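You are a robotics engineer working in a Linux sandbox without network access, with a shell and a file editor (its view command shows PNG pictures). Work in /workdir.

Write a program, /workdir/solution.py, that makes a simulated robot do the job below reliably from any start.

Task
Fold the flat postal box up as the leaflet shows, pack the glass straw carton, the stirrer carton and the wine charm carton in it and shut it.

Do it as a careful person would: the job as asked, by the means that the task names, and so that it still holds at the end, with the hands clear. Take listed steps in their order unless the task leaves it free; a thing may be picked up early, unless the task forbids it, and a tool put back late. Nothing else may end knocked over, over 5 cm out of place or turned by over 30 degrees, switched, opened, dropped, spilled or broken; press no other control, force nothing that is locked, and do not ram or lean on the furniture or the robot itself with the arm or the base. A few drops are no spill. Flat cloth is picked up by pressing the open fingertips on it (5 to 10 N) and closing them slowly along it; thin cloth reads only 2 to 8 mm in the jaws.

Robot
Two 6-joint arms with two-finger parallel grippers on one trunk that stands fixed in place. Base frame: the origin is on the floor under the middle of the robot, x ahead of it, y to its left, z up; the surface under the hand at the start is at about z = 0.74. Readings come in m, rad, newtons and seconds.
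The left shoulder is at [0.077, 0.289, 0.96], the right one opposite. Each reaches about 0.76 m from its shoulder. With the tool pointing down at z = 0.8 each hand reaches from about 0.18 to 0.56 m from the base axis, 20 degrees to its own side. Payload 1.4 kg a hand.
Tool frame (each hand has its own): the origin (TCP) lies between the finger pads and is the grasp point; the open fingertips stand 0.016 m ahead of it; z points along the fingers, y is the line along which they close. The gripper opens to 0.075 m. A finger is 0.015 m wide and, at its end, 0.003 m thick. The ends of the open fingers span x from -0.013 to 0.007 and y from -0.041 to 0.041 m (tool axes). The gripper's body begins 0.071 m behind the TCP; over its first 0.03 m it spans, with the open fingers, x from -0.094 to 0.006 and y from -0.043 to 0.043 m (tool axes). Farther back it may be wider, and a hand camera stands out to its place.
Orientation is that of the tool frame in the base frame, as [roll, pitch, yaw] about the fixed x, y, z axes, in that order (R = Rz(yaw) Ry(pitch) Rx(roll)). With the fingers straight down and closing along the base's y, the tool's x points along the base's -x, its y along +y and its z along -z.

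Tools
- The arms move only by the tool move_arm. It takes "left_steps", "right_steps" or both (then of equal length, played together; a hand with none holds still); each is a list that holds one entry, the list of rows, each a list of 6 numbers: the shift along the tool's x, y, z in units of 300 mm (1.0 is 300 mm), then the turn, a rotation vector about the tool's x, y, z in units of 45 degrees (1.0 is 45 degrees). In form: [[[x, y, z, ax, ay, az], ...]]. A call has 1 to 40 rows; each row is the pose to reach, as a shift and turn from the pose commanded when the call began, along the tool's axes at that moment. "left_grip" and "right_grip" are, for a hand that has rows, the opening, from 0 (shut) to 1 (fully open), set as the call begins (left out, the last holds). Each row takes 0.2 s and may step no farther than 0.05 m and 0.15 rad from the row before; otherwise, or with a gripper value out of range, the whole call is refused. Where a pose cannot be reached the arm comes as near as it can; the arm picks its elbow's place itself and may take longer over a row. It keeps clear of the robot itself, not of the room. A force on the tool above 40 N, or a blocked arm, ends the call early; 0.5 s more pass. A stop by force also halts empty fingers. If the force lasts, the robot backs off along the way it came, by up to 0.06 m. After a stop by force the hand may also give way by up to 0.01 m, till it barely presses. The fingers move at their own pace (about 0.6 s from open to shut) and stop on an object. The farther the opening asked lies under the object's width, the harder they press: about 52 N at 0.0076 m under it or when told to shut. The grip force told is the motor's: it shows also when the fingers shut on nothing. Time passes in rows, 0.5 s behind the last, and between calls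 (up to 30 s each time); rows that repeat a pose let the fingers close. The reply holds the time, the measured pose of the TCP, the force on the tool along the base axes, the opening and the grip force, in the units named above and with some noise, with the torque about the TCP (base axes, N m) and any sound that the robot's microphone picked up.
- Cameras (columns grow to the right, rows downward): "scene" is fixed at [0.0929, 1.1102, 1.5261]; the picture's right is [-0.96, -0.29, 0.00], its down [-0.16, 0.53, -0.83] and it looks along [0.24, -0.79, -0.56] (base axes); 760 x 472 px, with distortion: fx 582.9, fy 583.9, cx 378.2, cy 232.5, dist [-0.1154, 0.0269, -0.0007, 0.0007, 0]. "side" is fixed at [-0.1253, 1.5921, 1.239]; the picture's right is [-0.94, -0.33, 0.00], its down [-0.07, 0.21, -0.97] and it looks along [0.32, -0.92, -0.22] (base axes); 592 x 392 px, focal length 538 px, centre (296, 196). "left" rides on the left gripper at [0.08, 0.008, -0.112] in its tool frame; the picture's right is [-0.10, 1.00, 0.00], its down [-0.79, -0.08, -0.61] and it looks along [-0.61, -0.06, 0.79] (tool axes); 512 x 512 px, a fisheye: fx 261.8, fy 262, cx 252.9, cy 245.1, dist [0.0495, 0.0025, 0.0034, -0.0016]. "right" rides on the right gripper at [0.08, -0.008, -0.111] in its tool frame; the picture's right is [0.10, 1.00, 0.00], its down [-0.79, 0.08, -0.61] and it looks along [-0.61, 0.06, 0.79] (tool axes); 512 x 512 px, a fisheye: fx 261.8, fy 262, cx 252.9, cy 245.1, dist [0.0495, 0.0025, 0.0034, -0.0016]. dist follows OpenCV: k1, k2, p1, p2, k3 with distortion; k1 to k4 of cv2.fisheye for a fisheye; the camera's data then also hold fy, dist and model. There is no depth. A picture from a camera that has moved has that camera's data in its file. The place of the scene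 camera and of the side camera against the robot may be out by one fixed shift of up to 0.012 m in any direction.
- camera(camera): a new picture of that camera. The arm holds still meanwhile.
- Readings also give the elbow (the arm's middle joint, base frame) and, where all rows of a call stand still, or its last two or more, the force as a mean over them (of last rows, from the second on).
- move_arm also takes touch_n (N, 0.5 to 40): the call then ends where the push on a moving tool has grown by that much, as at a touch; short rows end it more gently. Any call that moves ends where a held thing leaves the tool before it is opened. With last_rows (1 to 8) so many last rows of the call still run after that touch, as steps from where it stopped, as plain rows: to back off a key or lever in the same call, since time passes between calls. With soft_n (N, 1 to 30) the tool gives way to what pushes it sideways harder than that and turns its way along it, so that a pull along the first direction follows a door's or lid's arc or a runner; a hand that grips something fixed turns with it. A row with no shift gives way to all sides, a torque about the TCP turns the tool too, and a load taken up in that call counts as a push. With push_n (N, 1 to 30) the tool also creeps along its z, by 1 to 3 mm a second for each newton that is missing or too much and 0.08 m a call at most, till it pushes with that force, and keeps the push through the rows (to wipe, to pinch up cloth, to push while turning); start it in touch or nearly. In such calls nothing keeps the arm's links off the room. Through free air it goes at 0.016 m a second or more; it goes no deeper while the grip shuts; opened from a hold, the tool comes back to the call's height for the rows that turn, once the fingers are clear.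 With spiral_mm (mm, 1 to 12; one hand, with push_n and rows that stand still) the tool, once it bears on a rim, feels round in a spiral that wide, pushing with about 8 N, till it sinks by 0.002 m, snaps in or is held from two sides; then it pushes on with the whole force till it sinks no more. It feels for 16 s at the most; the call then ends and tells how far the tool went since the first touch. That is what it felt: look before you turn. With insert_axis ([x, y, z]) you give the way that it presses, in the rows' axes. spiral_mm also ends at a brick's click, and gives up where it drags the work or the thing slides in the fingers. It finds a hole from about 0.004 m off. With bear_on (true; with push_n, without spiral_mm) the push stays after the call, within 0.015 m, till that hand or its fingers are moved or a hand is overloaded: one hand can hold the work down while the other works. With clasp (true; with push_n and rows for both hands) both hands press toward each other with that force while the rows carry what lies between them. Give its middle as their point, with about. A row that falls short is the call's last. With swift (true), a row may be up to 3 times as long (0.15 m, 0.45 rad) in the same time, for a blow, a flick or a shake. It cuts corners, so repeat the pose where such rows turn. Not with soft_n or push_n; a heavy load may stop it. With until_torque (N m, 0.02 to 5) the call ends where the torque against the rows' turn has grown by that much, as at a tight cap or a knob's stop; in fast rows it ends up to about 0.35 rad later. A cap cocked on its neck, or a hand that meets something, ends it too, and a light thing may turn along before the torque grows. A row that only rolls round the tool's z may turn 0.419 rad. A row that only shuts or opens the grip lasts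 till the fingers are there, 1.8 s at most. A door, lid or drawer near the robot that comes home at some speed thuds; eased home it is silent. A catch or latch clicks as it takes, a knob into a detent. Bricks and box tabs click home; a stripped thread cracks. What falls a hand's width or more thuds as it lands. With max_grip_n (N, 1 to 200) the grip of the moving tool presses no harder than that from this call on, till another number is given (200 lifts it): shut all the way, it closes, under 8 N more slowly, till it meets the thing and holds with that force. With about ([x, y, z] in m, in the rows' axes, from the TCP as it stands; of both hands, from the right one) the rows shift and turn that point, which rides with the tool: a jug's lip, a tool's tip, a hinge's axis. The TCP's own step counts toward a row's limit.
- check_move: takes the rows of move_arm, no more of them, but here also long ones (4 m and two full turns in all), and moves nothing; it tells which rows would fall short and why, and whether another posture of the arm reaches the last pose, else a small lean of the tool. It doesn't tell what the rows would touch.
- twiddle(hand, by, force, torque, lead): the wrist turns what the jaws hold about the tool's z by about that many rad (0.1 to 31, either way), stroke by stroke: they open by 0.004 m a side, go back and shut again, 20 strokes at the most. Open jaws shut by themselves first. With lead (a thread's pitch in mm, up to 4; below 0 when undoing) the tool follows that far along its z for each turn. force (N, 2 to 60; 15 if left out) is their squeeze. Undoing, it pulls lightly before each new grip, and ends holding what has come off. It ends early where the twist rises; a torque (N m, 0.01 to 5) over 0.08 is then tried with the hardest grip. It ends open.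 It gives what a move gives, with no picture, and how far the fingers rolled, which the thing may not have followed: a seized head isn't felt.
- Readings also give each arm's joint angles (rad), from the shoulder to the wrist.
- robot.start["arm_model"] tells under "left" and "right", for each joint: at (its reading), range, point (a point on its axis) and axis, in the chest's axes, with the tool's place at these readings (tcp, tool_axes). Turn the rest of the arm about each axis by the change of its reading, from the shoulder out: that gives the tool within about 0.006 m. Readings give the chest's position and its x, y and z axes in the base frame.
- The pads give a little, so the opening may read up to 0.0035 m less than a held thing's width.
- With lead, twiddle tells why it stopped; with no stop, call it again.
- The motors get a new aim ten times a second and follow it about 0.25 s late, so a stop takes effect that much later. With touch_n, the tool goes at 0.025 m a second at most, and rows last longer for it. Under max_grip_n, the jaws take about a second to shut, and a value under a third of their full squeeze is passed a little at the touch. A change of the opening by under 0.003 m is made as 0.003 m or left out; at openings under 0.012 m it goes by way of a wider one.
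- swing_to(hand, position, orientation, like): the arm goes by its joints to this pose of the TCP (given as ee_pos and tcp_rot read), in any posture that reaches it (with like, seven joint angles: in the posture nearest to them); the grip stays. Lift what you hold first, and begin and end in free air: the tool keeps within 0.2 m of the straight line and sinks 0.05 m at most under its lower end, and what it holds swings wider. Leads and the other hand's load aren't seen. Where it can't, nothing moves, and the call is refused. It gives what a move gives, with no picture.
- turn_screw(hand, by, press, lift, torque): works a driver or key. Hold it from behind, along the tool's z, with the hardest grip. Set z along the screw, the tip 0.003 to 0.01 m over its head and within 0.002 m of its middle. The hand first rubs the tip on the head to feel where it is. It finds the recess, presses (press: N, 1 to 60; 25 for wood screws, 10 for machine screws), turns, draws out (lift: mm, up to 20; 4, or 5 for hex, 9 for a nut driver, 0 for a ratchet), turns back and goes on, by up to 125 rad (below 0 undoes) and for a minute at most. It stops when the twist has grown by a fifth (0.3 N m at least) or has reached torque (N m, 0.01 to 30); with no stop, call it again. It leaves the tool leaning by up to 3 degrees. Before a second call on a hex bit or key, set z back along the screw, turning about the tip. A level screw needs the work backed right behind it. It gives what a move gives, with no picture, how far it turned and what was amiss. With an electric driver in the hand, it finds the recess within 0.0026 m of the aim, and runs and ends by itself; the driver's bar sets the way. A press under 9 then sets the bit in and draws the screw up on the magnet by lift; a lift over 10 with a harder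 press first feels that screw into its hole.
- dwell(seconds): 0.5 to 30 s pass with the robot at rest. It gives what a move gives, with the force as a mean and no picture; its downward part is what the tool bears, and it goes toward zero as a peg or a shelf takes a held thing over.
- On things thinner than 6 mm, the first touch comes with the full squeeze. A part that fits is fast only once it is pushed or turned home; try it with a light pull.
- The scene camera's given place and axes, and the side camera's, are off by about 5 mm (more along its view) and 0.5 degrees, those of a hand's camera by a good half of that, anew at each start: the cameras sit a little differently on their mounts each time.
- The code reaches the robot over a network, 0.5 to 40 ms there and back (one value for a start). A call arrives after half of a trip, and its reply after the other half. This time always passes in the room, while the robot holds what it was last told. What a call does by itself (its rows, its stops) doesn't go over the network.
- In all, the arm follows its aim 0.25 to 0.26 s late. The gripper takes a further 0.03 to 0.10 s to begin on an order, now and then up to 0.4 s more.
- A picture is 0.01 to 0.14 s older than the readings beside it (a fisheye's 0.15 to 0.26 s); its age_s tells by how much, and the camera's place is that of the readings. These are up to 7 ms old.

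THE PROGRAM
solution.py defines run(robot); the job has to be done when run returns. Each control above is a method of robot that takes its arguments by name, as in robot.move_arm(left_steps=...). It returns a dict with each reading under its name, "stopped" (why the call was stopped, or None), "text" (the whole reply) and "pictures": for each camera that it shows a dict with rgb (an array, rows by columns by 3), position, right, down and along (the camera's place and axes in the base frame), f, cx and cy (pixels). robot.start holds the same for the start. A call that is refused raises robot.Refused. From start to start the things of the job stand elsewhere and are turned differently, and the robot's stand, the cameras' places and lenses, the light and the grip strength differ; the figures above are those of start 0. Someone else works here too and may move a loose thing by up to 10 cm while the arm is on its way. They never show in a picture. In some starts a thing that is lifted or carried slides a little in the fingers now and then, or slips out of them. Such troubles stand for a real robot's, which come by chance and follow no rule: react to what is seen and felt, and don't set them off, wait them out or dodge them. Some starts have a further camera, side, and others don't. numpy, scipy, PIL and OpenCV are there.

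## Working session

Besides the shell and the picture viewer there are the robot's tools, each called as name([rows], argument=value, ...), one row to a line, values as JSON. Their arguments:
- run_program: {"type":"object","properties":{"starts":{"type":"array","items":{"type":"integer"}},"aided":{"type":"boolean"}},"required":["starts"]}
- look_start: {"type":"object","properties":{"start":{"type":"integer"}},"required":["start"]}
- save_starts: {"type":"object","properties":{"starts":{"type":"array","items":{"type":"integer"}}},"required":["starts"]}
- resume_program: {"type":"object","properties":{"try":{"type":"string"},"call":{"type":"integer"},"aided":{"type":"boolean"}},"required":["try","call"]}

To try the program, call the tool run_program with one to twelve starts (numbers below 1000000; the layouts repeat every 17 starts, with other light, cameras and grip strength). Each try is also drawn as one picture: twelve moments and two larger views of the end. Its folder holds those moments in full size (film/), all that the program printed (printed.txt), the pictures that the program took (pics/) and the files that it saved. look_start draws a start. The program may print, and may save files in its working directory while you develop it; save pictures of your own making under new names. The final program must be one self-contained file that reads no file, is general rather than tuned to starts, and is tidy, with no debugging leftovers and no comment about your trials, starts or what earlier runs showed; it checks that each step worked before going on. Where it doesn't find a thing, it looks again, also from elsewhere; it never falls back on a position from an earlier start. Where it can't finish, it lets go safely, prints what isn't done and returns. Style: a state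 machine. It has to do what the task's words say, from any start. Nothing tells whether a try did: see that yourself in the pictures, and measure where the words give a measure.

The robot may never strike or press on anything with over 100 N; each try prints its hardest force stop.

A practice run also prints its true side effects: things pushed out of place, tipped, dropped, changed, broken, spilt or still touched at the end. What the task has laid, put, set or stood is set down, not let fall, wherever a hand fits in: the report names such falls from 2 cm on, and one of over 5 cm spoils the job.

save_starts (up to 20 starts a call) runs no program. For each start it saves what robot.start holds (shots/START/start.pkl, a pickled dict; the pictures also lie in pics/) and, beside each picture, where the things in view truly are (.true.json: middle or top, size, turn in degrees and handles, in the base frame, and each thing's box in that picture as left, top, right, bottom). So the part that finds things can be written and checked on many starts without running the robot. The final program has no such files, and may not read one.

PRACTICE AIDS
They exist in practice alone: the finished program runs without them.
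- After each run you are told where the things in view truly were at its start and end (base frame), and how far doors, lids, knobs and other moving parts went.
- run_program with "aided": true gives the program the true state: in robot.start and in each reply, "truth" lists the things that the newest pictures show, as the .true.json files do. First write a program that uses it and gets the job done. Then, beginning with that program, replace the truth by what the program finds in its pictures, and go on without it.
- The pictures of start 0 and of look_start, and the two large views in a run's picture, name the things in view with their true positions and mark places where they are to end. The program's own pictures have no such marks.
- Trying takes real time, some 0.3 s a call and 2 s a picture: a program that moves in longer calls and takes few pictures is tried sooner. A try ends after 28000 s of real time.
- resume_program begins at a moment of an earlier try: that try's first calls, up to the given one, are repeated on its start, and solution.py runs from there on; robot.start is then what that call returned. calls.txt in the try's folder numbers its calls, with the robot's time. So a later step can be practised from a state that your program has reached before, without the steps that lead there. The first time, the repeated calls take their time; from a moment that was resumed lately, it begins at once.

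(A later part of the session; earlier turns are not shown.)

```bash
cd /workdir/src; ls; wc -l *.py; python3 tr.py 134_start425 550 565
```

```text
a_geometry.py
aid.py
aid_old.py
b_arm.py
c_box.py
cv.py
d1_camera.py
d2_edges.py
d3_tracker.py
d4_scene.py
d_room.py
e2_eyes.py
e_motion.py
f_planner.py
forces.py
g_steps.py
h_job.py
ld.py
lg.py
mk.sh
mont.py
odd.py
off.py
p.py
rec.py
rp.py
stub.py
sub.py
t0.py
t1.py
t10.py
t11.py
t12.py
t13.py
t14.py
t15.py
t16.py
t17.py
t18.py
t19.py
t2.py
t20.py
t21.py
t22.py
t23.py
t24.py
t25.py
t26.py
t27.py
t28.py
t29.py
t3.py
t30.py
t4.py
t40.py
t41.py
t42.py
t43.py
t44b.py
t45.py
t46.py
t47.py
t48.py
t49.py
t5.py
t50.py
t6.py
t7.py
t8.py
t9.py
tab.py
tr.py
truth.py
v1.py
v10.py
v11.py
v12.py
v13.py
v14.py
v15.py
v16.py
v17.py
v18.py
v2.py
v20.py
v21.py
v22.py
v23.py
v24.py
v25.py
v26.py
v27.py
v28.py
v29.py
v3.py
v30.py
v31.py
v31.sh
v32.py
v33.py
v34.py
v35.py
v36.py
v37.py
v38.py
v39.py
v4.py
v40.py
v41.py
v42.py
v43.py
v44.py
v45.py
v46.py
v47.py
v48.py
v49.py
v5.py
v50.py
v51.py
v52.py
v53.py
v54.py
v55.py
v56.py
v57.py
v58.py
v59.py
v6.py
v60.py
v61.py
v62.py
v63.py
v64.py
v7.py
v8.py
v9.py
variants.py
voff.py
x.py
   132 a_geometry.py
   117 aid.py
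    78 aid_old.py
   248 b_arm.py
   101 c_box.py
    11 cv.py
   161 d1_camera.py
   156 d2_edges.py
   299 d3_tracker.py
   174 d4_scene.py
    59 d_room.py
   201 e2_eyes.py
   236 e_motion.py
   231 f_planner.py
     6 forces.py
   447 g_steps.py
   563 h_job.py
    30 ld.py
    14 lg.py
     8 mont.py
    10 odd.py
    13 off.py
    39 p.py
    10 rec.py
    30 rp.py
    21 stub.py
     2 sub.py
    16 t0.py
    20 t1.py
    15 t10.py
    12 t11.py
    17 t12.py
     8 t13.py
    19 t14.py
    12 t15.py
    17 t16.py
    22 t17.py
     6 t18.py
    10 t19.py
    11 t2.py
    32 t20.py
    12 t21.py
     5 t22.py
     9 t23.py
    11 t24.py
    21 t25.py
    11 t26.py
    17 t27.py
     7 t28.py
     7 t29.py
     9 t3.py
    15 t30.py
    16 t4.py
    11 t40.py
    15 t41.py
    15 t42.py
     9 t43.py
    18 t44b.py
    25 t45.py
     7 t46.py
    22 t47.py
    11 t48.py
    14 t49.py
     9 t5.py
    13 t50.py
    22 t6.py
    11 t7.py
     8 t8.py
    14 t9.py
     6 tab.py
    20 tr.py
    19 truth.py
     3 v1.py
     5 v10.py
    37 v11.py
     6 v12.py
     8 v13.py
    11 v14.py
    12 v15.py
     8 v16.py
    12 v17.py
    19 v18.py
     7 v2.py
     9 v20.py
    13 v21.py
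    12 v22.py
    11 v23.py
    23 v24.py
    14 v25.py
    22 v26.py
    15 v27.py
    13 v28.py
    23 v29.py
    12 v3.py
    23 v30.py
    38 v31.py
    12 v32.py
    13 v33.py
     9 v34.py
    18 v35.py
    23 v36.py
     4 v37.py
    23 v38.py
     9 v39.py
    22 v4.py
    17 v40.py
    16 v41.py
    20 v42.py
    15 v43.py
    14 v44.py
    17 v45.py
    31 v46.py
    15 v47.py
    31 v48.py
    26 v49.py
    34 v5.py
    15 v50.py
    13 v51.py
    30 v52.py
    15 v53.py
     6 v54.py
    26 v55.py
    21 v56.py
    16 v57.py
     7 v58.py
    17 v59.py
    22 v6.py
    20 v60.py
    18 v61.py
    35 v62.py
    12 v63.py
    27 v64.py
     8 v7.py
    12 v8.py
     7 v9.py
     5 variants.py
    40 voff.py
     8 x.py
  5128 total
550 mo 88 97 47 box(-3.3,-1.5,-1.3) | l [206.8 69.4 290. ] e[-4.4 -1.2 -1. ] F[0. 0. 0.] o0.0 | r [-78.1 -0. 7. ] e[0.7 1.4 0.1] F[ 0. 0. -3.] o39.5 
551 sw 88 97 47 box(-3.3,-1.5,-1.3) 
552 mo 89 97 58 box(0.5,-1.7,-0.7) | r [-78.1 -0. 7. ] e[nan nan nan] F[ 0. 0. -3.] o30.4 
553 mo 89 86 78 box(3.6,-1.9,-1.2) | r [-78.1 -0. 7. ] e[nan nan nan] F[ 0. 0. -3.] o22.4 
554 mo 89 72 102 box(5.4,-1.7,-1.0) | r [-78.1 -0. 7. ] e[10.6 -0.1 -0.5] F[ 0. 0. -3.] o14.1 
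555 mo 90 70 109 box(-0.3,-1.2,-0.9) | r [-83.1 -0. 7. ] e[ 8.1 0.5 -0.3] F[ 0. 0. -3.] o9.9 
556 mo 90 70 109 box(-0.3,-1.4,-0.9) | r [-83.1 -0. 7. ] e[ 5.4 -2.1 -0.5] F[ 0. 0. -3.] o14.1 
557 mo 90 70 109 box(-0.8,-0.6,-1.2) | r [-75.8 0.5 13. ] e[2. 2.2 0.7] F[0. 0. 0.] o14.1 
558 mo 90 70 110 box(1.6,-0.3,-1.2) | r [-75.8 0.5 13. ] e[4.3 0.7 4.9] F[0. 0. 0.] o9.1 
559 mo 90 83 98 box(1.6,-1.5,-1.2) | r [-75.8 0.5 13. ] e[nan nan nan] F[ 0. 0. -18.] o9.1 click, click
560 mo 90 83 98 box(1.6,-0.5,-1.2) | l [203.9 71.6 295.3] e[-0. -0. -0.] F[0. 0. 0.] o0.0 | r [-68.1 1.8 9.6] e[ 0.2 1.6 -2.6] F[0. 0. 0.] o9.1 
561 mo 90 82 97 box(2.2,-0.4,-1.2) | r [-68.1 1.8 9.6] e[-1.6 -0.4 -2.8] F[0. 0. 0.] o31.2 
562 mo 90 82 97 box(2.2,-0.4,-1.2) | r [-68.2 21.6 92.3] e[-1.4 6.4 -9.9] F[0. 0. 0.] o31.2 
563 mo 90 82 97 box(2.2,-0.4,-1.2) | r [-83.6 40.3 119.4] e[-2. 2.8 -7.2] F[0. 0. 0.] o74.9 
564 sw 90 82 97 box(2.2,-0.4,-1.2) 
565 dw 90 82 97 box(2.2,-0.4,-1.2) 
```

```bash
cd /workdir/src; cat h_job.py
```

```text
# ======================================================================== the job

UNDONE = {'survey': 'the blank was not found', 'fold_sides': 'the sides are not folded up',
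          'fold_ears': 'the ears are not folded in', 'fold_front': 'the front wall is not rolled over the ears',
          'latch_front': 'its tabs are not home', 'fold_wings': "the lid's wings are not folded",
          'fold_back': 'the back wall is not raised', 'fold_flap': "the lid's flap is not folded",
          'pack': 'the cartons are not all packed', 'shut': 'the lid is not shut', 'check_lid': 'the lid is not shut',
          'reopen': 'the lid is not shut', 'finish': 'the hands are not clear'}
ROLLED = {**dict.fromkeys(EARS[:2], 90), 'front': 90, 'top': 87, 'inner': 93}
UNROLLED = {**dict.fromkeys(EARS[:2], 92), 'front': 52, 'top': 84}
LATCHED = {**dict.fromkeys(SIDES, 90), **ROLLED}
SPRUNG, AJAR, SHUT = (dict(zip(('back', 'lid', 'flap'), row)) for row in ((44, 46, 80), (86, 78, 94), (88, 93, 87)))
LIFTED = 17.5       # from this angle on, a fingertip gets under the edge of a side or a wing


class Job:
    """The state machine. Each state checks what is seen, does one step if need be, and names the next state."""

    def __init__(self, robot):
        self.scene = Scene(robot.start)
        self.hands = Hands(robot, self.scene)
        self.eyes = Eyes(self.hands, self.scene)
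        self.tracker, self.tries, self.troubles = self.scene.tracker, Counter(), Counter()
        self.stage, self.last_step, self.handled, self.lid_went_down = self.survey, None, (), False

    @property
    def angles(self):
        return self.scene.angles

    # ---- the states

    def survey(self):
        self.eyes.survey()
        return self.fold_sides

    def fold_sides(self):
        waiting = [name for name in SIDES if self.angles[name] < 84]
        if not waiting:
            return self.fold_ears
        name = max(waiting, key=self.ease) if len(waiting) > 1 else waiting[0]
        step = self.lift_edge if self.too_low(name) else self.sweep
        step(name)
        return self.fold_sides

    def fold_ears(self):
        for name in EARS:
            if self.angles[name] < 88:
                self.bend(name, partial(ear_bending, name))
                return self.fold_ears
        return self.fold_front

    def fold_front(self):
        rolled = self.angles['top'] + self.angles['inner'] > 165
        if rolled and self.angles['front'] > 80:
            return self.latch_front
        if rolled:
            self.review(UNROLLED)
        elif self.angles['front'] < 9:
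            self.bend('front', front_tipping)
        else:
            self.roll_front()
        return self.fold_front

    def latch_front(self):
        if self.last_step != 'seating the front wall':
            self.seat_front()
        elif self.hands.heard.count('click') >= 2:
            self.tracker.fix(LATCHED)
            return self.fold_wings
        elif self.tries['clamping the front wall'] >= 3:
            print('The front wall stands, but its two tabs were not both heard to click home.')
            return self.fold_wings
        else:
            self.clamp_front()
        return self.fold_front

    def fold_wings(self):
        for name in WINGS:
            if self.angles[name] < 90:
                step = self.lift_edge if self.too_low(name) else self.sweep
                step(name)
                return self.fold_wings
        return self.fold_back

    def fold_back(self):
        if self.angles['back'] > 25:
            return self.fold_flap
        self.raise_back()
        return self.fold_back

    def fold_flap(self):
        if self.angles['flap'] > 75:
            return self.pack
        self.bend('flap', flap_bending)
        return self.fold_flap

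    def pack(self):
        for carton in self.scene.cartons:
            if carton.berth is None:
                self.pack_carton(carton)
                return self.pack
        return self.shut

    def shut(self):
        self.shut_lid()
        return self.check_lid

    def check_lid(self):
        """The lid is shut if it was felt to go all the way down and is seen to stay there."""
        self.tracker.assume(SPRUNG)
        if self.eyes.sees_into_box():
            self.review(SPRUNG)
            return self.reopen
        self.tracker.assume(AJAR)
        self.review(SHUT if self.lid_went_down else {})
        return self.finish if self.lid_went_down and self.angles['back'] + self.angles['lid'] > 173 else self.shut

    def reopen(self):
        """Straighten the lid, and lay those cartons anew that are long enough to be in the flap's way."""
        if self.angles['lid'] > 35:
            self.raise_back()
            return self.reopen
        for carton in self.scene.others(None):
            if carton.size[0] > 0.1:
                carton.berth = None
        return self.fold_flap

    def finish(self):
        for hand in SIDE:
            self.hands.park(hand)

    def recover(self):
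        """Let go, get clear and see anew what the last step has done."""
        self.get_clear()
        if self.stage not in (self.survey, self.check_lid):
            angles = {**self.angles, 'top': self.angles['top'] + self.angles['inner']}
            self.tracker.expect({name: angles[name] for name in self.handled})
            if self.tracker.lost:
                self.eyes.find_box()
            self.eyes.inspect()
        self.handled = ()
        return self.stage

    def give_up(self):
        undone = list(UNDONE)[list(UNDONE).index(self.stage.__name__):]
        with suppress(Exception):
            self.get_clear()
            self.finish()
            undone.remove('finish')
        if undone:
            print('Not done:', '; '.join(dict.fromkeys(UNDONE[name] for name in undone)) + '.')

    def run(self):
        """Go from state to state. Whatever goes wrong, the hands are first taken off the work."""
        state = self.survey
        while state:
            if state.__name__ in UNDONE:
                self.stage = state
            try:
                state = state()
            except Exception as trouble:
                print(f'In state {state.__name__}: {trouble}.')
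                self.troubles[self.stage.__name__] += 1
                hopeless = isinstance(trouble, Hopeless) or self.troubles[self.stage.__name__] > 10
                state = self.give_up if hopeless else self.recover

    # ---- what all steps share

    def count(self, what, most):
        self.tries[what] += 1
        if self.tries[what] > most:
            raise Hopeless(f'{what} did not work')

    def too_low(self, name):
        """Whether a panel's edge has to be lifted further before a finger gets under it."""
        if self.last_step == f'folding {name}':
            return self.angles[name] < LIFTED + 9
        return self.angles[name] < LIFTED - 0.8 * max(self.tries[f'lifting {name}'] - 3, 0)

    def begin(self, what, most, make_step, handled):
        """Plan a step and take up its stances; returns the plan, the working hand and its path."""
        self.count(what, most)
        plan = self.prepare(make_step)
        hand, path = self.engage(plan)
        self.last_step, self.handled = what, handled
        return plan, hand, path

    def get_clear(self):
        """Take both hands off the work. Where one of them does not get away, the other one makes room for it."""
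        for hand in SIDE:
            try:
                self.draw_back(hand)
            except Trouble:
                self.draw_back(OTHER[hand])
                self.hands.park(OTHER[hand])
                self.draw_back(hand)
        if self.scene.carried:
            self.scene.carried.carton.pose, self.scene.carried = None, None

    def draw_back(self, hand):
        """Set down what the hand carries, let go of the card and draw back from it."""
        scene, hands, arm = self.scene, self.hands, self.hands[hand]
        if scene.carried and arm.grip == 0 and abs(arm.opening - scene.carried.carton.size[1]) < 0.006:
            self.put_back(hand)
        to_card = panel_gaps(gripper_balls(arm.tool, arm.opening), scene.panels).min()
        if to_card < 0.03 or arm.point[2] < TABLE + 0.05:
            way = off_body(way_of(arm.tool))
            hands.move({hand: [way.shifted(UP * 0.002)]})
            if arm.opening > arm.grip + 0.001 or arm.opening > 0.03:
                hands.grip(hand, min(arm.opening + 0.022, WIDE))
            away = [off_body(way.withdrawn(0.03)), off_body(way.withdrawn(0.04)).shifted(UP * 0.05)]
            hands.move({hand: away}, step=0.015)

    def prepare(self, make_step):
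        """Plan a step; slide the box to a better place first if it cannot be done well where the box lies."""
        for slides_left in (3, 2, 1, 0):
            step = make_step(self.angles)
            plan = step.plan(self.scene.box, self.scene.room)
            worth = plan.score - 4 * effort(step.home, place_of(self.scene.box)) if plan else -np.inf
            if worth > 0.7 or not slides_left or not self.relocate(step, worth + 0.4):
                break
        if not plan:
            raise Trouble('the arms do not reach the box')
        return plan

    def relocate(self, step, least):
        """Bring the box toward a place where the step is worth at least so much; returns whether there is a way to."""
        grips = self.handles()
        if not grips and self.stage != self.fold_sides:
            return False
        places = better_place(step, Ground(self.scene, turning=bool(grips)), least)
        choices = grips or Choices(floor_holds([((0.05, 0), 0)], 10, {}, self.angles), self.angles)
        slide = None if places is None else best_slide(choices, places, self.scene)
        if slide:
            self.count('sliding the box', 30)
            move = self.slide if grips else self.drag
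            move(*slide)
        return bool(slide)

    def hover(self, stance):
        """Go to the first stop of a stance and look from there; returns its path for what was seen."""
        first = next(iter(stance.path(self.scene).values()))[0]
        self.hands.travel(stance.hand, first.way, first.opening)
        self.eyes.confirm(stance.hand)
        return stance.path(self.scene)

    def engage(self, plan):
        """Set the holding hand on the box, if there is one, and bring the working one over its work."""
        if plan.holder:
            self.hands.park(plan.worker.hand)
            self.hands.press(plan.holder.hand, self.hover(plan.holder)['hold'][0].way)
        else:
            self.hands.park(OTHER[plan.worker.hand])
        return plan.worker.hand, self.hover(plan.worker)

    def release(self, plan, expected):
        """Take the holding hand off, and see to what angles the panels have sprung back."""
        if plan.holder:
            self.hands.lift(plan.holder.hand)
        self.review(expected)

    def review(self, expected):
        self.handled = ()
        self.tracker.expect(expected)
        self.eyes.inspect()

    def take(self, hand, path, force=200):
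        self.hands.move({hand: ways_of(path['near'])}, step=0.012)
        self.hands.grip(hand, 0, force)
        if not 0.0008 < self.hands[hand].opening < 0.005:
            raise Trouble('the jaws missed the card')

    def let_go(self, hand, path):
        self.hands.move({hand: ways_of(path['ease'])}, step=0.012)
        self.hands.grip(hand, path['ease'][0].opening)
        self.hands.move({hand: ways_of(path['leave'])}, step=0.015)

    # ---- the steps

    def handles(self):
        """The grips by which the box can be slid from where it lies, or None."""
        names = [name for name in SIDES if self.angles[name] > LIFTED - 3]
        grips = names and handle_grips(names, self.angles)
        return grips if grips and grips.best(self.scene.box, self.scene.room) > -np.inf else None

    def ease(self, name):
        """How well a side can be lifted and folded where the blank lies, and how far it has come."""
        steps = edge_lifting(name, self.angles), sweeping(name, {**self.angles, name: max(self.angles[name], 20)})
        plans = [step.plan(self.scene.box, self.scene.room) for step in steps]
        progress = min(self.angles[name], 20) / 20 - self.tries[f'folding {name}']
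        return sum(plan.score if plan else -1 for plan in plans) + progress

    def drag(self, stance, places):
        """Take the blank along by the friction of the fingertips on its floor."""
        hand, path = self.engage(Plan(0, stance, None))
        way, start = path['hold'][0].way, place_of(self.scene.box)
        shifts = (places - start) * [1, 1, 0]
        self.hands.press(hand, way)
        try:
            self.hands.move({hand: [way.adjusted(shift, 4 * unit(shifts[-1])) for shift in shifts[1:]]}, step=0.008)
        finally:
            self.tracker.put(start + (self.hands[hand].point - way.point) * [1, 1, 0])
        self.hands.lift(hand)
        self.review({})

    def slide(self, stance, places):
        """Take the box along by a side."""
        hand, path = self.engage(Plan(0, stance, None))
        self.take(hand, path)
        name, grip = stance.option.detail, path['work'][-1].way.shifted().within(inverse(self.scene.box))
        ways, self.handled = [grip.within(box) for box in on_table(places)], [name]
        try:
            self.hands.move({hand: [way.shifted(UP * 0.003) for way in ways] + ways[-1:]}, step=0.015, turn=0.08)
        finally:
            self.tracker.put(place_of(self.hands[hand].tool @ inverse(grip.tool)))
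        self.let_go(hand, stance.path(self.scene))
        self.review({name: path['leave'][0].angles[name]})

    def lift_edge(self, name):
        plan, hand, _ = self.begin(f'lifting {name}', 14, partial(edge_lifting, name), [name])
        hands, lift, rest = self.hands, plan.worker.option.detail, max(self.angles[name], 0)

        def way(*arguments, **more):
            return lift.way(inside, *arguments, **more).within(self.scene.box)

        inside = lift.inside(0.069, rest)
        above = [way(-2.4, WIDE).shifted(UP * height) for height in (0.012, 0.005, 0.001)]
        hands.move({hand: above + [way(-2.4, WIDE, 2, -1), way(-2.4, WIDE, 14, -2)]})
        hands.grip(hand, 0, 5)
        if hands[hand].opening > 0.05:
            inside = lift.inside(hands[hand].opening, rest)
            for count, (angle, roll, opening, up) in enumerate(lift.rows(inside, rest)):
                pull = np.interp(angle, [25, 50], [6, 1.8])
                hands.move({hand: [way(roll, opening, 24 * plan.worker.share, up, pull)]}, {hand: 0},
                           max_grip_n=11 + 0.4 * (count % 2))
                if hands[hand].opening < opening - 0.012:
                    hands.grip(hand, 0.9 * WIDE)
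                    break
            else:
                hands.wait(3)
        else:
            angle, roll = rest, -2.4
            hands.move({hand: [way(roll, WIDE)]})
        hands.move({hand: [way(roll, WIDE, 3)]}, {hand: WIDE}, max_grip_n=200)
        hands.move({hand: [way(roll, WIDE), way(roll / 2, WIDE).shifted(UP * 0.06)]})
        self.release(plan, {name: max(rest_after(angle), rest)})

    def sweep(self, name):
        plan, hand, path = self.begin(f'folding {name}', 5, partial(sweeping, name), with_children(name))
        hands, expected = self.hands, {part: self.angles[part] for part in with_children(name)}
        hands.move({hand: ways_of(path['near'], path['work'][:1])}, step=0.008)
        if not hands.push_round(hand, path['work'], name):
            hands.lift(hand)
        else:
            if path['bear']:
                self.bear_down(hand, name, ways_of(path['bear']))
            else:
                hands.wait(6)
            free_at = 90 if name in SIDES else 80
            back = [stop.way.shifted() for stop in path['work'][-2::-1] if stop.angles[name] > free_at]
            hands.move({hand: back + [back[-1].shifted(UP * 0.06)]})
            expected = {**dict.fromkeys(expected, -37), name: 91 if name in SIDES else 96}
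        self.release(plan, expected)

    def bear_down(self, hand, name, ways):
        """Keep a side folded over for a while, with the force that keeps the fingertip on the last way."""
        crease, outward, _, _ = hinge(name, {})

        def angle(point):
            lever = apply(inverse(self.scene.box), point) - crease
            return azimuth([lever @ outward, lever[2]]) % 360

        share, end = 0.9, self.hands.time + 11
        self.hands.move({hand: ways[:1]}, step=0.008)
        while self.hands.time < end:
            self.hands.move({hand: [ways[-1].pushing(ways[-1].force * share)]})
            share = np.clip(share + 0.04 * (angle(ways[-1].point) + 3 - angle(self.hands[hand].point)), 0.3, 1.25)

    def bend(self, name, make_step):
        plan, hand, path = self.begin(f'bending {name}', 6, make_step, [name])
        self.take(hand, path)
        self.hands.move({hand: ways_of(path['work'])}, step=0.012, turn=0.08)
        self.hands.wait(8)
        self.let_go(hand, path)
        self.release(plan, {name: path['leave'][0].angles[name]})

    def creasing(self, arm, stops):
        """The stops, one by one; meanwhile it is noted how the front wall would stand if it were let go."""
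        for stop in stops:
            yield stop
            if norm(arm.point - arm.way.point) > 0.055:
                raise Trouble('the fingers have slipped off the inner wall')
            self.tracker.assume({name: max(self.angles[name], rest_after(stop.angles[name])) for name in FRONT_WALL})

    def roll_front(self):
        plan, hand, path = self.begin('rolling the front wall', 4, rolling, ['front', 'top'])
        hands, arm = self.hands, self.hands[hand]
        hands.heard = ''
        for stop in self.creasing(arm, path['near'] + path['work']):
            hands.move({hand: [stop.way]}, {hand: stop.opening}, step=0.008)
        hands.follow(hand, self.creasing(arm, path['roll']),
                     lambda stop: (0 if stop.way.torque.any() else 0.025, 0.008, 0.025), 0.005)
        last, box = path['roll'][-1].way.within(inverse(self.scene.box)), self.scene.box

        def astride(opening):
            at = TIP - Y * np.sign(last.axes[0, 1]) * opening / 2
            return Way([-0.0781, last.point[1], 0.007], last.axes, -UP * 3, at).within(box)

        hands.move({hand: [astride(0.04)]}, step=0.005)
        if norm(arm.point - arm.way.point) > 0.02:
            raise Trouble('the jaws have not come down astride the front wall')
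        hands.lift(plan.holder.hand, 0.01, box[:3, 0] * 0.013)
        hands.park(plan.holder.hand)
        for opening in (0.03, 0.02, 0.012):
            hands.move({hand: [astride(opening)]}, {hand: opening}, step=0.005)
        self.tracker.put(place_of(box) + box[:3, 0] * 0.005)
        self.squeeze_front(hand)

    def clamp_front(self):
        _, hand, path = self.begin('clamping the front wall', 5, clamping, ['front'])
        self.hands.move({hand: ways_of(path['near'], path['work'])}, step=0.012)
        self.squeeze_front(hand)

    def squeeze_front(self, hand):
        """Squeeze the inner wall's tabs over their slots, then stroke the wall down in a light grip till they click."""
        hands, arm, self.handled = self.hands, self.hands[hand], ['front']
        self.tracker.assume(ROLLED, 1)
        for _ in range(4):
            hands.grip(hand, 0, 32)
            if arm.opening > 0.0125:
                hands.grip(hand, 0, 50)
            all_layers = 0.006 < arm.opening < 0.017
            hands.grip(hand, 0.0135)
            way = Way([*arm.point[:2], TABLE + 0.013], arm.way.axes, at=arm.way.at)
            hands.move({hand: [way]})
            hands.grip(hand, 0, 12)
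            hands.move({hand: [way.pushing(-UP * 18)]})
            hands.move({hand: [way.shifted(arm.point - way.point)]})
            if hands.heard.count('click') >= 2 or not all_layers:
                break
        hands.grip(hand, 0.05)
        hands.lift(hand, 0.085)
        self.review({'front': 90} if all_layers or hands.heard.count('click') >= 2 else UNROLLED)

    def seat_front(self):
        _, hand, path = self.begin('seating the front wall', 8, seating, ['front'])
        self.hands.press(hand, path['hold'][0].way)
        self.hands.wait(2)
        self.hands.lift(hand)
        self.tracker.assume(ROLLED, 1)
        self.review({'front': 90})

    def raise_back(self):
        plan, hand, path = self.begin('raising the back wall', 5, back_raising, ['back', 'lid'])
        self.take(hand, path, 12)
        self.hands.push_round(hand, path['work'], 'back', step=0.015, keep=0.8, most=4)
        self.hands.wait(6)
        self.let_go(hand, path)
        self.release(plan, {'back': max(self.angles['back'], 33), 'lid': path['leave'][0].angles['lid']})

    def carton_grips(self, carton):
        """The hand that takes a carton best, and its grips with their merits."""
        choices, best = picking(carton, self.scene), (-np.inf, None, [])
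        for hand in SIDE if choices else ():
            fits = choices.fits(hand, self.scene.box, self.scene.room, 30)
            scores = rating(fits.merits, fits.rooms) - 1.5
            if scores.max(initial=-np.inf) > best[0]:
                grips = [choices.options[number].detail for number in fits.numbers]
                best = scores.max(), hand, list(zip(grips, scores))
        return best[1:]

    def pack_carton(self, carton):
        """Take a carton to its slot. One that has fallen into the box stays there if it cannot be taken."""
        scene, hands, what = self.scene, self.hands, f'packing the {carton.name}'
        self.count(what, 8)
        if carton.pose is None:
            self.eyes.find_carton(carton)
        hand, grips = self.carton_grips(carton)
        if scene.in_box(carton) and (not grips or self.tries[what] > 4):
            carton.berth = inverse(scene.box) @ carton.pose
            return
        if not grips:
            carton.pose = None
            raise Trouble(f'no hand reaches the {carton.name}')
        plan = self.prepare(partial(placing, hand, carton, grips, scene.bed(carton)))
        grip, opening = plan.worker.option.detail
        self.pick(hand, carton, grip, opening)
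        hands.travel(hand, plan.worker.path(scene)['hover'][0].way)
        self.eyes.confirm(hand)
        goal = plan.worker.path(scene)['work'][-1].way.tool @ inverse(grip.tool)
        self.set_down(hand, goal, scene.box[:3, :3] @ PAST_EARS)
        carton.berth = inverse(scene.box) @ carton.pose
        self.eyes.check_packed()

    def pick(self, hand, carton, grip, opening):
        hands = self.hands
        hands.park(OTHER[hand])
        hands.travel(hand, grip.within(carton.pose).shifted(UP * 0.08), opening)
        self.eyes.confirm_carton(hand, carton, self.tries[f'packing the {carton.name}'] < 4)
        way = grip.within(carton.pose)
        hands.move({hand: [way.shifted(UP * 0.03), way.shifted(UP * 0.012)]})
        hands.move({hand: [way]}, step=0.004)
        if hands[hand].point[2] > way.point[2] + 0.009:
            carton.pose = None
            raise Trouble(f'the fingers have not come down beside the {carton.name}')
        hands.grip(hand, 0, 20)
        if abs(hands[hand].opening - carton.size[1]) > 0.005:
            carton.pose = None
            raise Trouble(f'the jaws missed the {carton.name}')
        self.scene.pick_up(carton, grip)
        hands.move({hand: [way.shifted(UP * 0.01), way.shifted(UP * 0.08)]}, step=0.015)

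    def set_down(self, hand, goal, aside=NOTHING):
        """Lower the carried carton to that pose till it rests, and let it go."""
        scene, hands, carton = self.scene, self.hands, self.scene.carried.carton
        for phase in ('near', 'work'):
            scene.see_grip(*self.eyes.views(hand))
            stops = lowering_stops(scene.carried.grip.within(goal), aside, 0, {})
            stops = [stop for stop in stops if stop.phase == phase]
            hands.follow(hand, stops, lambda stop: (0.011, 0.011, 0.004))
            if hands[hand].point[2] > stops[-1].way.point[2] + 0.012:
                raise Trouble(f'the {carton.name} has caught on something')
        way = hands[hand].way
        hands.move({hand: [way.pushing(-UP * 3)]})
        carton.pose, scene.carried = goal, None
        hands.grip(hand, carton.size[1] + 0.005)
        hands.move({hand: [way.shifted(UP * 0.03), way.shifted(UP * 0.08)]}, step=0.012)

    def put_back(self, hand):
        carton, grip, _ = self.scene.carried
        self.hands.move({hand: [way_of(self.hands[hand].tool).shifted(UP * 0.04)]})
        self.hands.travel(hand, grip.within(carton.pose).shifted(UP * 0.08))
        self.set_down(hand, carton.pose)
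        self.scene.note_cartons()

    def shut_lid(self):
        """Push the lid down. If something stops it, prod the flap inward, so that the lid springs open again."""
        def lead(*shifts):
            hands.move({guide: [on_rim.shifted(self.scene.box[:3, :3] @ [x, 0, z]) for x, z in shifts]}, step=0.01)

        hands = self.hands
        for hand in SIDE:
            hands.grip(hand, max(hands[hand].grip, 0.022))
        plan, hand, path = self.begin('shutting the lid', 4, shutting, SHUT)
        self.stage, self.lid_went_down = self.check_lid, False
        guide, on_rim, last = plan.holder.hand, hands[plan.holder.hand].way, path['alone'][-1].way
        hands.move({hand: ways_of(path['near'], path['work'][:1])}, step=0.008)
        hands.follow(hand, path['work'][1:], lambda stop: (0.012, 0.01, 0.012), 0.01)
        hands.follow(hand, path['tuck'], lambda stop: (0.012, 0.01, 0.025))
        lead((0, 0), (0, 0.004), (-0.02, 0.01), (-0.06, 0.04))
        hands.follow(hand, path['alone'], lambda stop: (0.012, 0.01, 0.025))
        hands.move({hand: [last.pushing(-UP * 9)]})
        hands.wait(5)
        self.lid_went_down = hands[hand].point[2] < last.point[2] - 0.002
        hands.lift(hand, 0.1)
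        if not self.lid_went_down:
            self.tracker.assume(SPRUNG)
            hands.park(hand)
            lead((-0.02, 0.012), (0.02, 0.012), (0.035, 0.08), (-0.02, 0.09))


def run(robot):
    Job(robot).run()
```

```bash
cd /workdir/src; python3 tr.py 134_start418 538 556; echo; python3 tr.py 134_start427 497 514; grep -n "^559\|^558\|^557" ../runs/134_start425/calls.txt | cut -c1-400; cat e_motion.py
```

```text
538 mo 90 98 46 box(-3.1,1.5,-0.3) | l [68. 0.1 11. ] e[ 2.2 5.1 -4.3] F[0. 0. 0.] o0.0 | r [-78.1 25. 7. ] e[-0.5 -4.5 4.5] F[ 0. 0. -3.] o39.8 
539 mo 90 98 46 box(-3.1,1.5,-0.3) | l [236.2 -23.3 290. ] e[-4.2 1. -0.2] F[0. 0. 0.] o0.0 
540 sw 90 98 46 box(-3.1,1.5,-0.3) 
541 mo 90 98 58 box(1.9,4.4,0.2) | r [-78.1 25. 7. ] e[nan nan nan] F[ 0. 0. -3.] o30.3 
542 mo 89 84 81 box(4.6,3.6,0.2) | r [-78.1 25. 7. ] e[nan nan nan] F[ 0. 0. -3.] o21.8 
543 mo 89 71 103 box(7.4,3.7,-0.2) | r [-78.1 25. 7. ] e[ 9.5 -3.1 0.7] F[ 0. 0. -3.] o13.6 
544 mo 90 70 108 box(2.7,3.8,0.0) | r [-83.1 25. 7. ] e[ 8.3 -2.8 0.6] F[ 0. 0. -3.] o10.2 
545 mo 90 70 109 box(3.0,3.6,0.1) | r [-83.1 25. 7. ] e[ 4.3 -3.5 0.4] F[ 0. 0. -3.] o13.3 
546 mo 90 70 109 box(4.1,4.0,-0.2) | r [-75.4 22.1 13. ] e[ 2.6 0.5 -1.7] F[0. 0. 0.] o13.3 
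547 mo 90 71 109 box(6.1,3.8,-0.3) | r [-75.4 22.1 13. ] e[ 4. -4.1 4.4] F[0. 0. 0.] o8.8 
548 mo 90 73 107 box(6.0,0.7,-0.3) | r [-75.4 22.1 13. ] e[nan nan nan] F[ 0. 0. -18.] o8.8 
549 mo 90 73 107 box(5.4,3.3,-0.3) | l [234.6 -23.3 293.5] e[-0. 0. -0.] F[0. 0. 0.] o0.0 | r [-66.9 19.3 14.4] e[ 0.3 3. -2.8] F[0. 0. 0.] o8.8 
550 mo 90 70 108 box(4.7,3.7,-0.2) | r [-66.9 19.3 14.4] e[-2.3 2.2 -3.3] F[0. 0. 0.] o30.9 
551 mo 90 70 108 box(4.7,3.7,-0.2) | r [-67.3 39.7 96.8] e[ -1.5 8.3 -12.1] F[0. 0. 0.] o30.9 
552 mo 90 70 108 box(4.7,3.7,-0.2) | r [-47.6 56.6 104.6] e[ 1.1 8. -5.8] F[0. 0. 0.] o75.1 
553 sw 90 70 108 box(4.7,3.7,-0.2) 
554 dw 90 70 108 box(4.7,3.7,-0.2) 
556 mo 90 70 108 box(0.2,3.5,-0.5) | r [-79.1 40.7 119.4] e[-1.5 3.5 -6. ] F[0. 0. 0.] o75.1 

497 mo 90 98 47 box(0.3,-4.6,-0.3) | l [216.4 30.5 290. ] e[-3.9 -3.3 -0.9] F[0. 0. 0.] o0.0 | r [-78.1 0. 7. ] e[-1. -2.4 -0.2] F[ 0. 0. -3.] o38.7 
498 sw 90 98 47 box(0.3,-4.6,-0.3) 
499 mo 89 97 59 box(4.5,-5.1,-0.4) | r [-78.1 0. 7. ] e[ 4. -3. 0.4] F[ 0. 0. -3.] o29.7 
500 mo 89 97 59 box(4.3,-4.9,-0.3) 
501 mo 89 84 81 box(6.7,-5.2,-0.0) | r [-78.1 0. 7. ] e[nan nan nan] F[ 0. 0. -3.] o21.6 
502 mo 89 71 103 box(8.7,-4.7,-0.0) | r [-78.1 0. 7. ] e[ 8.5 -3.2 -0.3] F[ 0. 0. -3.] o13.6 
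503 mo 90 70 109 box(4.1,-4.6,-0.0) | r [-83.1 0. 7. ] e[ 7. -3.2 -0.2] F[ 0. 0. -3.] o9.9 
504 mo 90 70 109 box(4.1,-4.8,-0.0) | r [-83.1 0. 7. ] e[ 3.6 -4.2 -0.4] F[ 0. 0. -3.] o14.1 
505 mo 90 70 109 box(1.5,-3.8,-0.4) | r [-77.6 -2.7 13. ] e[-0.6 0.1 -0.8] F[0. 0. 0.] o13.9 
506 mo 90 71 110 box(2.4,-3.7,-0.2) | r [-77.6 -2.7 13. ] e[ 1.9 -2.6 4.1] F[0. 0. 0.] o9.0 
507 mo 90 82 98 box(2.5,-4.7,-0.2) | r [-77.6 -2.7 13. ] e[nan nan nan] F[ 0. 0. -18.] o9.2 click, click
508 mo 90 82 98 box(1.6,-3.0,-0.3) | l [213.5 31. 291.8] e[-0.1 0. -0. ] F[0. 0. 0.] o0.0 | r [-72. -3.4 9.7] e[-1.1 2.3 -2.7] F[0. 0. 0.] o9.2 
509 mo 90 82 98 box(1.6,-3.0,-0.3) | r [-72. -3.4 9.7] e[-2.5 1.3 -2.7] F[0. 0. 0.] o31.2 
510 mo 90 82 98 box(1.6,-3.0,-0.3) | r [-72. 16.2 92.5] e[-2.2 4.8 -9.4] F[0. 0. 0.] o31.2 
511 mo 90 82 98 box(1.6,-3.0,-0.3) | r [-75.7 40.6 119.4] e[-1.4 3.3 -4.2] F[0. 0. 0.] o75.0 
512 sw 90 82 98 box(1.6,-3.0,-0.3) 
513 dw 90 82 98 box(1.6,-3.0,-0.3) 
557:557 1038.5 s move_arm
558:558 1039.9 s move_arm
559:559 1042.6 s move_arm
# ======================================================================== motion

PARK = {hand: Way([0.37, 0.08 + 0.31 * side, 1.03], about(Y, -20) @ DOWN) for hand, side in SIDE.items()}
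EASY_JOINTS = LIMITS[0] + [0.12, 0.12, 0.8, 0.12, 0.12, 0.12], LIMITS[1] - 0.12


def rows_between(start, end, least=1):
    """At least so many commanded poses from start to end, each within what one row may do."""
    change = change_to(start, end)
    count = max(int(max(norm(change[:3]) / 0.048, norm(change[3:]) / 0.145)) + 1, least)
    return [start @ nudge(change * (k + 1) / count) for k in range(count)]


def steps_of(start, poses):
    return [[(change_to(start, end) / np.repeat([0.3, np.pi / 4], 3)).tolist() for end in poses]]


def off_body(way):
    """The way, shifted ahead as far as is needed for the gripper to rise from it past the robot's body."""
    balls = gripper_balls(way.tool, WIDE)
    lacks = BODY_FRONT + 0.025 + GRIPPER[:, 3] - balls[:, 0]
    return way.shifted(X * lacks[balls[:, 2] < 0.95].max(initial=0))


class Hands:
    """Moves the two arms: round what stands on the table, and against the card with a given force."""

    def __init__(self, robot, scene):
        self.robot, self.scene, self.arms = robot, scene, scene.arms
        self.time, self.heard = robot.start['time'], ''
        self.random = np.random.default_rng(0)

    def __getitem__(self, hand):
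        return self.arms[hand]

    def call(self, control, **arguments):
        try:
            reply = getattr(self.robot, control)(**arguments)
        except self.robot.Refused as refusal:
            raise Trouble(f'{control} was refused: {refusal}') from refusal
        self.time = reply['time']
        self.heard += str(reply.get('heard', ''))
        for arm in self.arms.values():
            arm.read(reply)
        return reply

    def wait(self, seconds):
        self.rows_played(self.call('dwell', seconds=seconds), 0)

    def picture(self, camera):
        return self.robot.camera(camera=camera)['pictures'][camera]

    def move(self, paths, grips=None, step=0.025, turn=0.1, sense=None, **options):
        """Take each hand through its list of ways; `grips` are openings that are set as the move begins."""
        commands = {}
        for hand, ways in paths.items():
            arm, poses = self[hand], [self[hand].command]
            for goal in ways:
                for way in arm.way.steps_to(goal, step, turn):
                    poses += rows_between(poses[-1], arm.aim(way, sense))
            commands[hand] = poses[1:]
        self.play(commands, grips or {}, options)

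    def play(self, commands, grips, options):
        """Send commanded poses to the robot, and go on with them where a call ends early for no grave reason.

        Card that slips between the jaws is such a reason. Both arms go slack then, and take up their push anew.
        """
        slips = 0
        while commands:
            count = max(map(len, commands.values()))
            commands = {hand: poses + poses[-1:] * (count - len(poses)) for hand, poses in commands.items()}
            arguments, done = dict(options), min(count, 40)
            for hand, poses in commands.items():
                arguments[hand + '_steps'] = steps_of(self[hand].command, poses[:done])
                if hand in grips:
                    self[hand].grip = grips[hand]
                    arguments[hand + '_grip'] = grips[hand] / WIDE
            reply, grips = self.call('move_arm', **arguments), {}
            slip = re.search(r'row (\d+).*left the tool', reply['stopped'] or '')
            if slip and slips < 6 and not self.scene.carried:
                done, ramp, slips = min(int(slip[1]), done) - 1, 6, slips + 1
                commands = {hand: commands.get(hand, [arm.command] * count) for hand, arm in self.arms.items()}
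                for arm in self.arms.values():
                    arm.command, arm.adrift = arm.reading, True
            else:
                (done, lack), ramp = self.rows_played(reply, done), 1
                for hand, poses in commands.items():
                    before, last = ([self[hand].command] + poses)[done - 1:done + 1]
                    back = change_to(last, before)
                    self[hand].command = last @ nudge(back * min(lack / (norm(back[:3]) + 1e-6), 1))
                    commands[hand] = list(self[hand].command @ inverse(last) @ poses)
            commands = {hand: rows_between(self[hand].command, poses[done], ramp) + poses[done + 1:]
                        for hand, poses in commands.items() if done < count}

    def rows_played(self, reply, sent):
        """With which row a call ended, and how far short of it; raises Trouble if that is far or if it was stopped."""
        shorts = np.array(re.findall(r'row (\d+):[^;]*; short by ([\d.]+) m and ([\d.]+) rad', reply['text']), float)
        if reply['stopped'] or (shorts.reshape(-1, 3)[:, 1:] > [0.02, 0.12]).any():
            for arm in self.arms.values():
                arm.forget_aim()
            raise Trouble(reply['stopped'] or 'an arm fell short of its way')
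        for arm in self.arms.values():
            arm.adrift |= len(shorts) > 0
        return (int(shorts[0, 0]), shorts[0, 1]) if len(shorts) else (sent, 0)

    def grip(self, hand, opening, force=200):
        self.play({hand: [self[hand].command] * 3}, {hand: opening}, {'max_grip_n': force})

    def settle(self, hand):
        """Give the arm its aim outright, since shifts from an unknown command would keep its error."""
        arm = self[hand]
        command = arm.aim(arm.way)
        like = np.insert(arm.joints, 2, 0).tolist()
        orientation = Rotation.from_matrix(command[:3, :3]).as_euler('xyz').tolist()
        reply = self.call('swing_to', hand=hand, position=command[:3, 3].tolist(), orientation=orientation, like=like)
        arm.command, arm.adrift = command, False
        self.rows_played(reply, 0)

    def route(self, hand, goal, opening):
        """Ways to the goal that keep clear of the box, the other arm and everything else."""
        scene, start = self.scene, self[hand].way
        other, panels = self[OTHER[hand]].balls, scene.box @ panel_poses(scene.angles)

        def clearance(joints):
            balls, radii = arm_balls(hand, joints, opening), RADII
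            between_arms = apart(balls, other) - 0.015
            if scene.carried:
                load = apply(links_at(hand, joints).tool, scene.carried.balls)
                balls, radii = np.hstack([balls, load]), np.r_[RADII, [0.015] * load.shape[1]]
            gaps = np.min([panel_gaps(balls, panels).min(1), scene.room.gaps(balls), balls[..., 2] - TABLE], 0)
            return np.minimum((gaps - radii).min(1), between_arms), balls[:, 0]

        def raised(way, shift):
            return np.clip(solve_arm(hand, way.shifted(shift).tool)[0], *EASY_JOINTS)

        def detours():
            yield []
            park = raised(PARK[hand], NOTHING)
            for height in (0.05, 0.11, 0.18):
                first, last = raised(start, UP * height), raised(goal, UP * height)
                yield from ([first], [last], [first, last], [first, park, last])
            for k in range(150):
                shifts = self.random.normal([0, 0.04 * SIDE[hand], 0.1], 0.06, (2, 3))
                yield [raised(start, shifts[0])] + [park] * (k % 2) + [raised(goal, shifts[1])]

        ends = solve_arm(hand, np.array([start.tool, goal.tool]))[0]
        (end_gaps, end_tips), best, least_lack = clearance(ends), None, 0.012
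        for detour in detours():
            corners, path = [ends[0], *detour, ends[1]], []
            for a, b in zip(corners, corners[1:]):
                count = int(np.abs((b - a) * [1.5, 1.5, 1.3, 1, 1, 0.6]).max() / 0.07) + 1
                path += list(np.linspace(a, b, count + 1)[1:])
            gaps, tips = clearance(np.array(path))
            lack = (np.minimum(0.022, (end_gaps + 0.2 * cdist(tips, end_tips)).min(1)) - 0.003 - gaps).max()
            if lack < least_lack:
                best, least_lack = np.array(path), lack
            if lack <= 0:
                break
        if best is None:
            raise Trouble(f'there is no free way for the {hand} arm')
        return [Way(apply(tool, goal.at), tool[:3, :3], at=goal.at) for tool in links_at(hand, best).tool]

    def travel(self, hand, goal, opening=None):
        arm = self[hand]
        if opening is not None and opening < arm.grip:
            self.grip(hand, opening)
        grips = {} if opening in (None, arm.grip) else {hand: opening}
        ways = self.route(hand, goal, max(arm.opening, opening or 0))
        self.move({hand: ways}, grips, step=0.04, turn=0.14)
        if arm.adrift or norm(arm.point - arm.way.point) > 0.025:
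            self.settle(hand)

    def park(self, hand):
        if norm(self[hand].way.tool - PARK[hand].tool).max() > 0.002:
            self.travel(hand, PARK[hand])

    def press(self, hand, way):
        """Come down on a way from above, gently, and then push with its force."""
        above = [way.shifted(UP * height) for height in (0.012, 0.005, 0.001)]
        self.move({hand: above + [way.pushing(-UP * 3), way]})

    def lift(self, hand, height=0.06, aside=NOTHING):
        way = self[hand].way.shifted()
        self.move({hand: [way, way, way.shifted(UP * height + aside)]})

    def follow(self, hand, stops, leeway, step=0.008):
        """Go through the stops, and make up for the arm's give by up to `leeway` along each of the box's axes."""
        arm, axes, ahead = self[hand], self.scene.box[:3, :3], np.zeros(3)
        for stop in stops:
            most = np.array(leeway(stop))
            for attempt in range(5):
                ahead = np.clip(ahead, -most, most)
                grips = {} if stop.opening == arm.grip else {hand: stop.opening}
                self.move({hand: [stop.way.adjusted(axes @ ahead)]}, grips, step=step)
                error = (arm.point - stop.way.point) @ axes
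                ahead -= 0.7 * error
                if norm(error[most > 0.01]) < 0.004 + 0.001 * attempt:
                    break

    def push_round(self, hand, stops, name, step=0.006, keep=0.6, most=8):
        """Turn a panel through the stops, in steps from where the hand has got to, with the force that it takes.

        Returns whether the hand came to the end without slipping off.
        """
        arm, ways = self[hand], [stop.way for stop in stops]
        normals = [self.scene.box[:3, :3] @ hinge(name, stop.angles).normal for stop in stops]
        marks = np.cumsum([0] + [norm(b.point - apply(a.tool, b.at)) for a, b in zip(ways, ways[1:])])
        end = marks[-1]

        def place(distance):
            position = np.interp(distance, marks, np.arange(len(ways)))
            i = min(int(position), len(ways) - 2)
            share = position - i
            return ways[i].toward(ways[i + 1], share), unit(normals[i] * (1 - share) + normals[i + 1] * share)

        aim, extra, offset = 0, 0, NOTHING
        for count in range(int(end / step * 1.6) + 12):
            way, normal = place(aim)
            before, after = place(min(aim, end - 0.002) - 0.004)[0], place(aim + 0.002)[0]
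            tangent = unit(after.point - apply(before.tool, after.at))
            sense = (solve_arm(hand, after.tool)[0] - solve_arm(hand, before.tool)[0]) / 0.002 if count else None
            self.move({hand: [way.adjusted(offset, normal * extra)]}, step=step * 1.5, sense=sense)
            lag = (way.point - arm.point) @ tangent
            aside = arm.point - way.point + lag * tangent
            if norm(aside) > 0.016 or lag < -0.025:
                return False
            if aim == end and lag < 0.003:
                return True
            if count:
                stiffness = 1 / ((jacobian(hand, arm.joints)[:, :3] @ normal) ** 2 / STIFFNESS).sum()
                extra = np.clip(extra + 0.6 * max(200, stiffness) * lag, -3, most)
            offset, aim = aside * keep, min(max(aim - lag, 0) + step, end)
        return False
```

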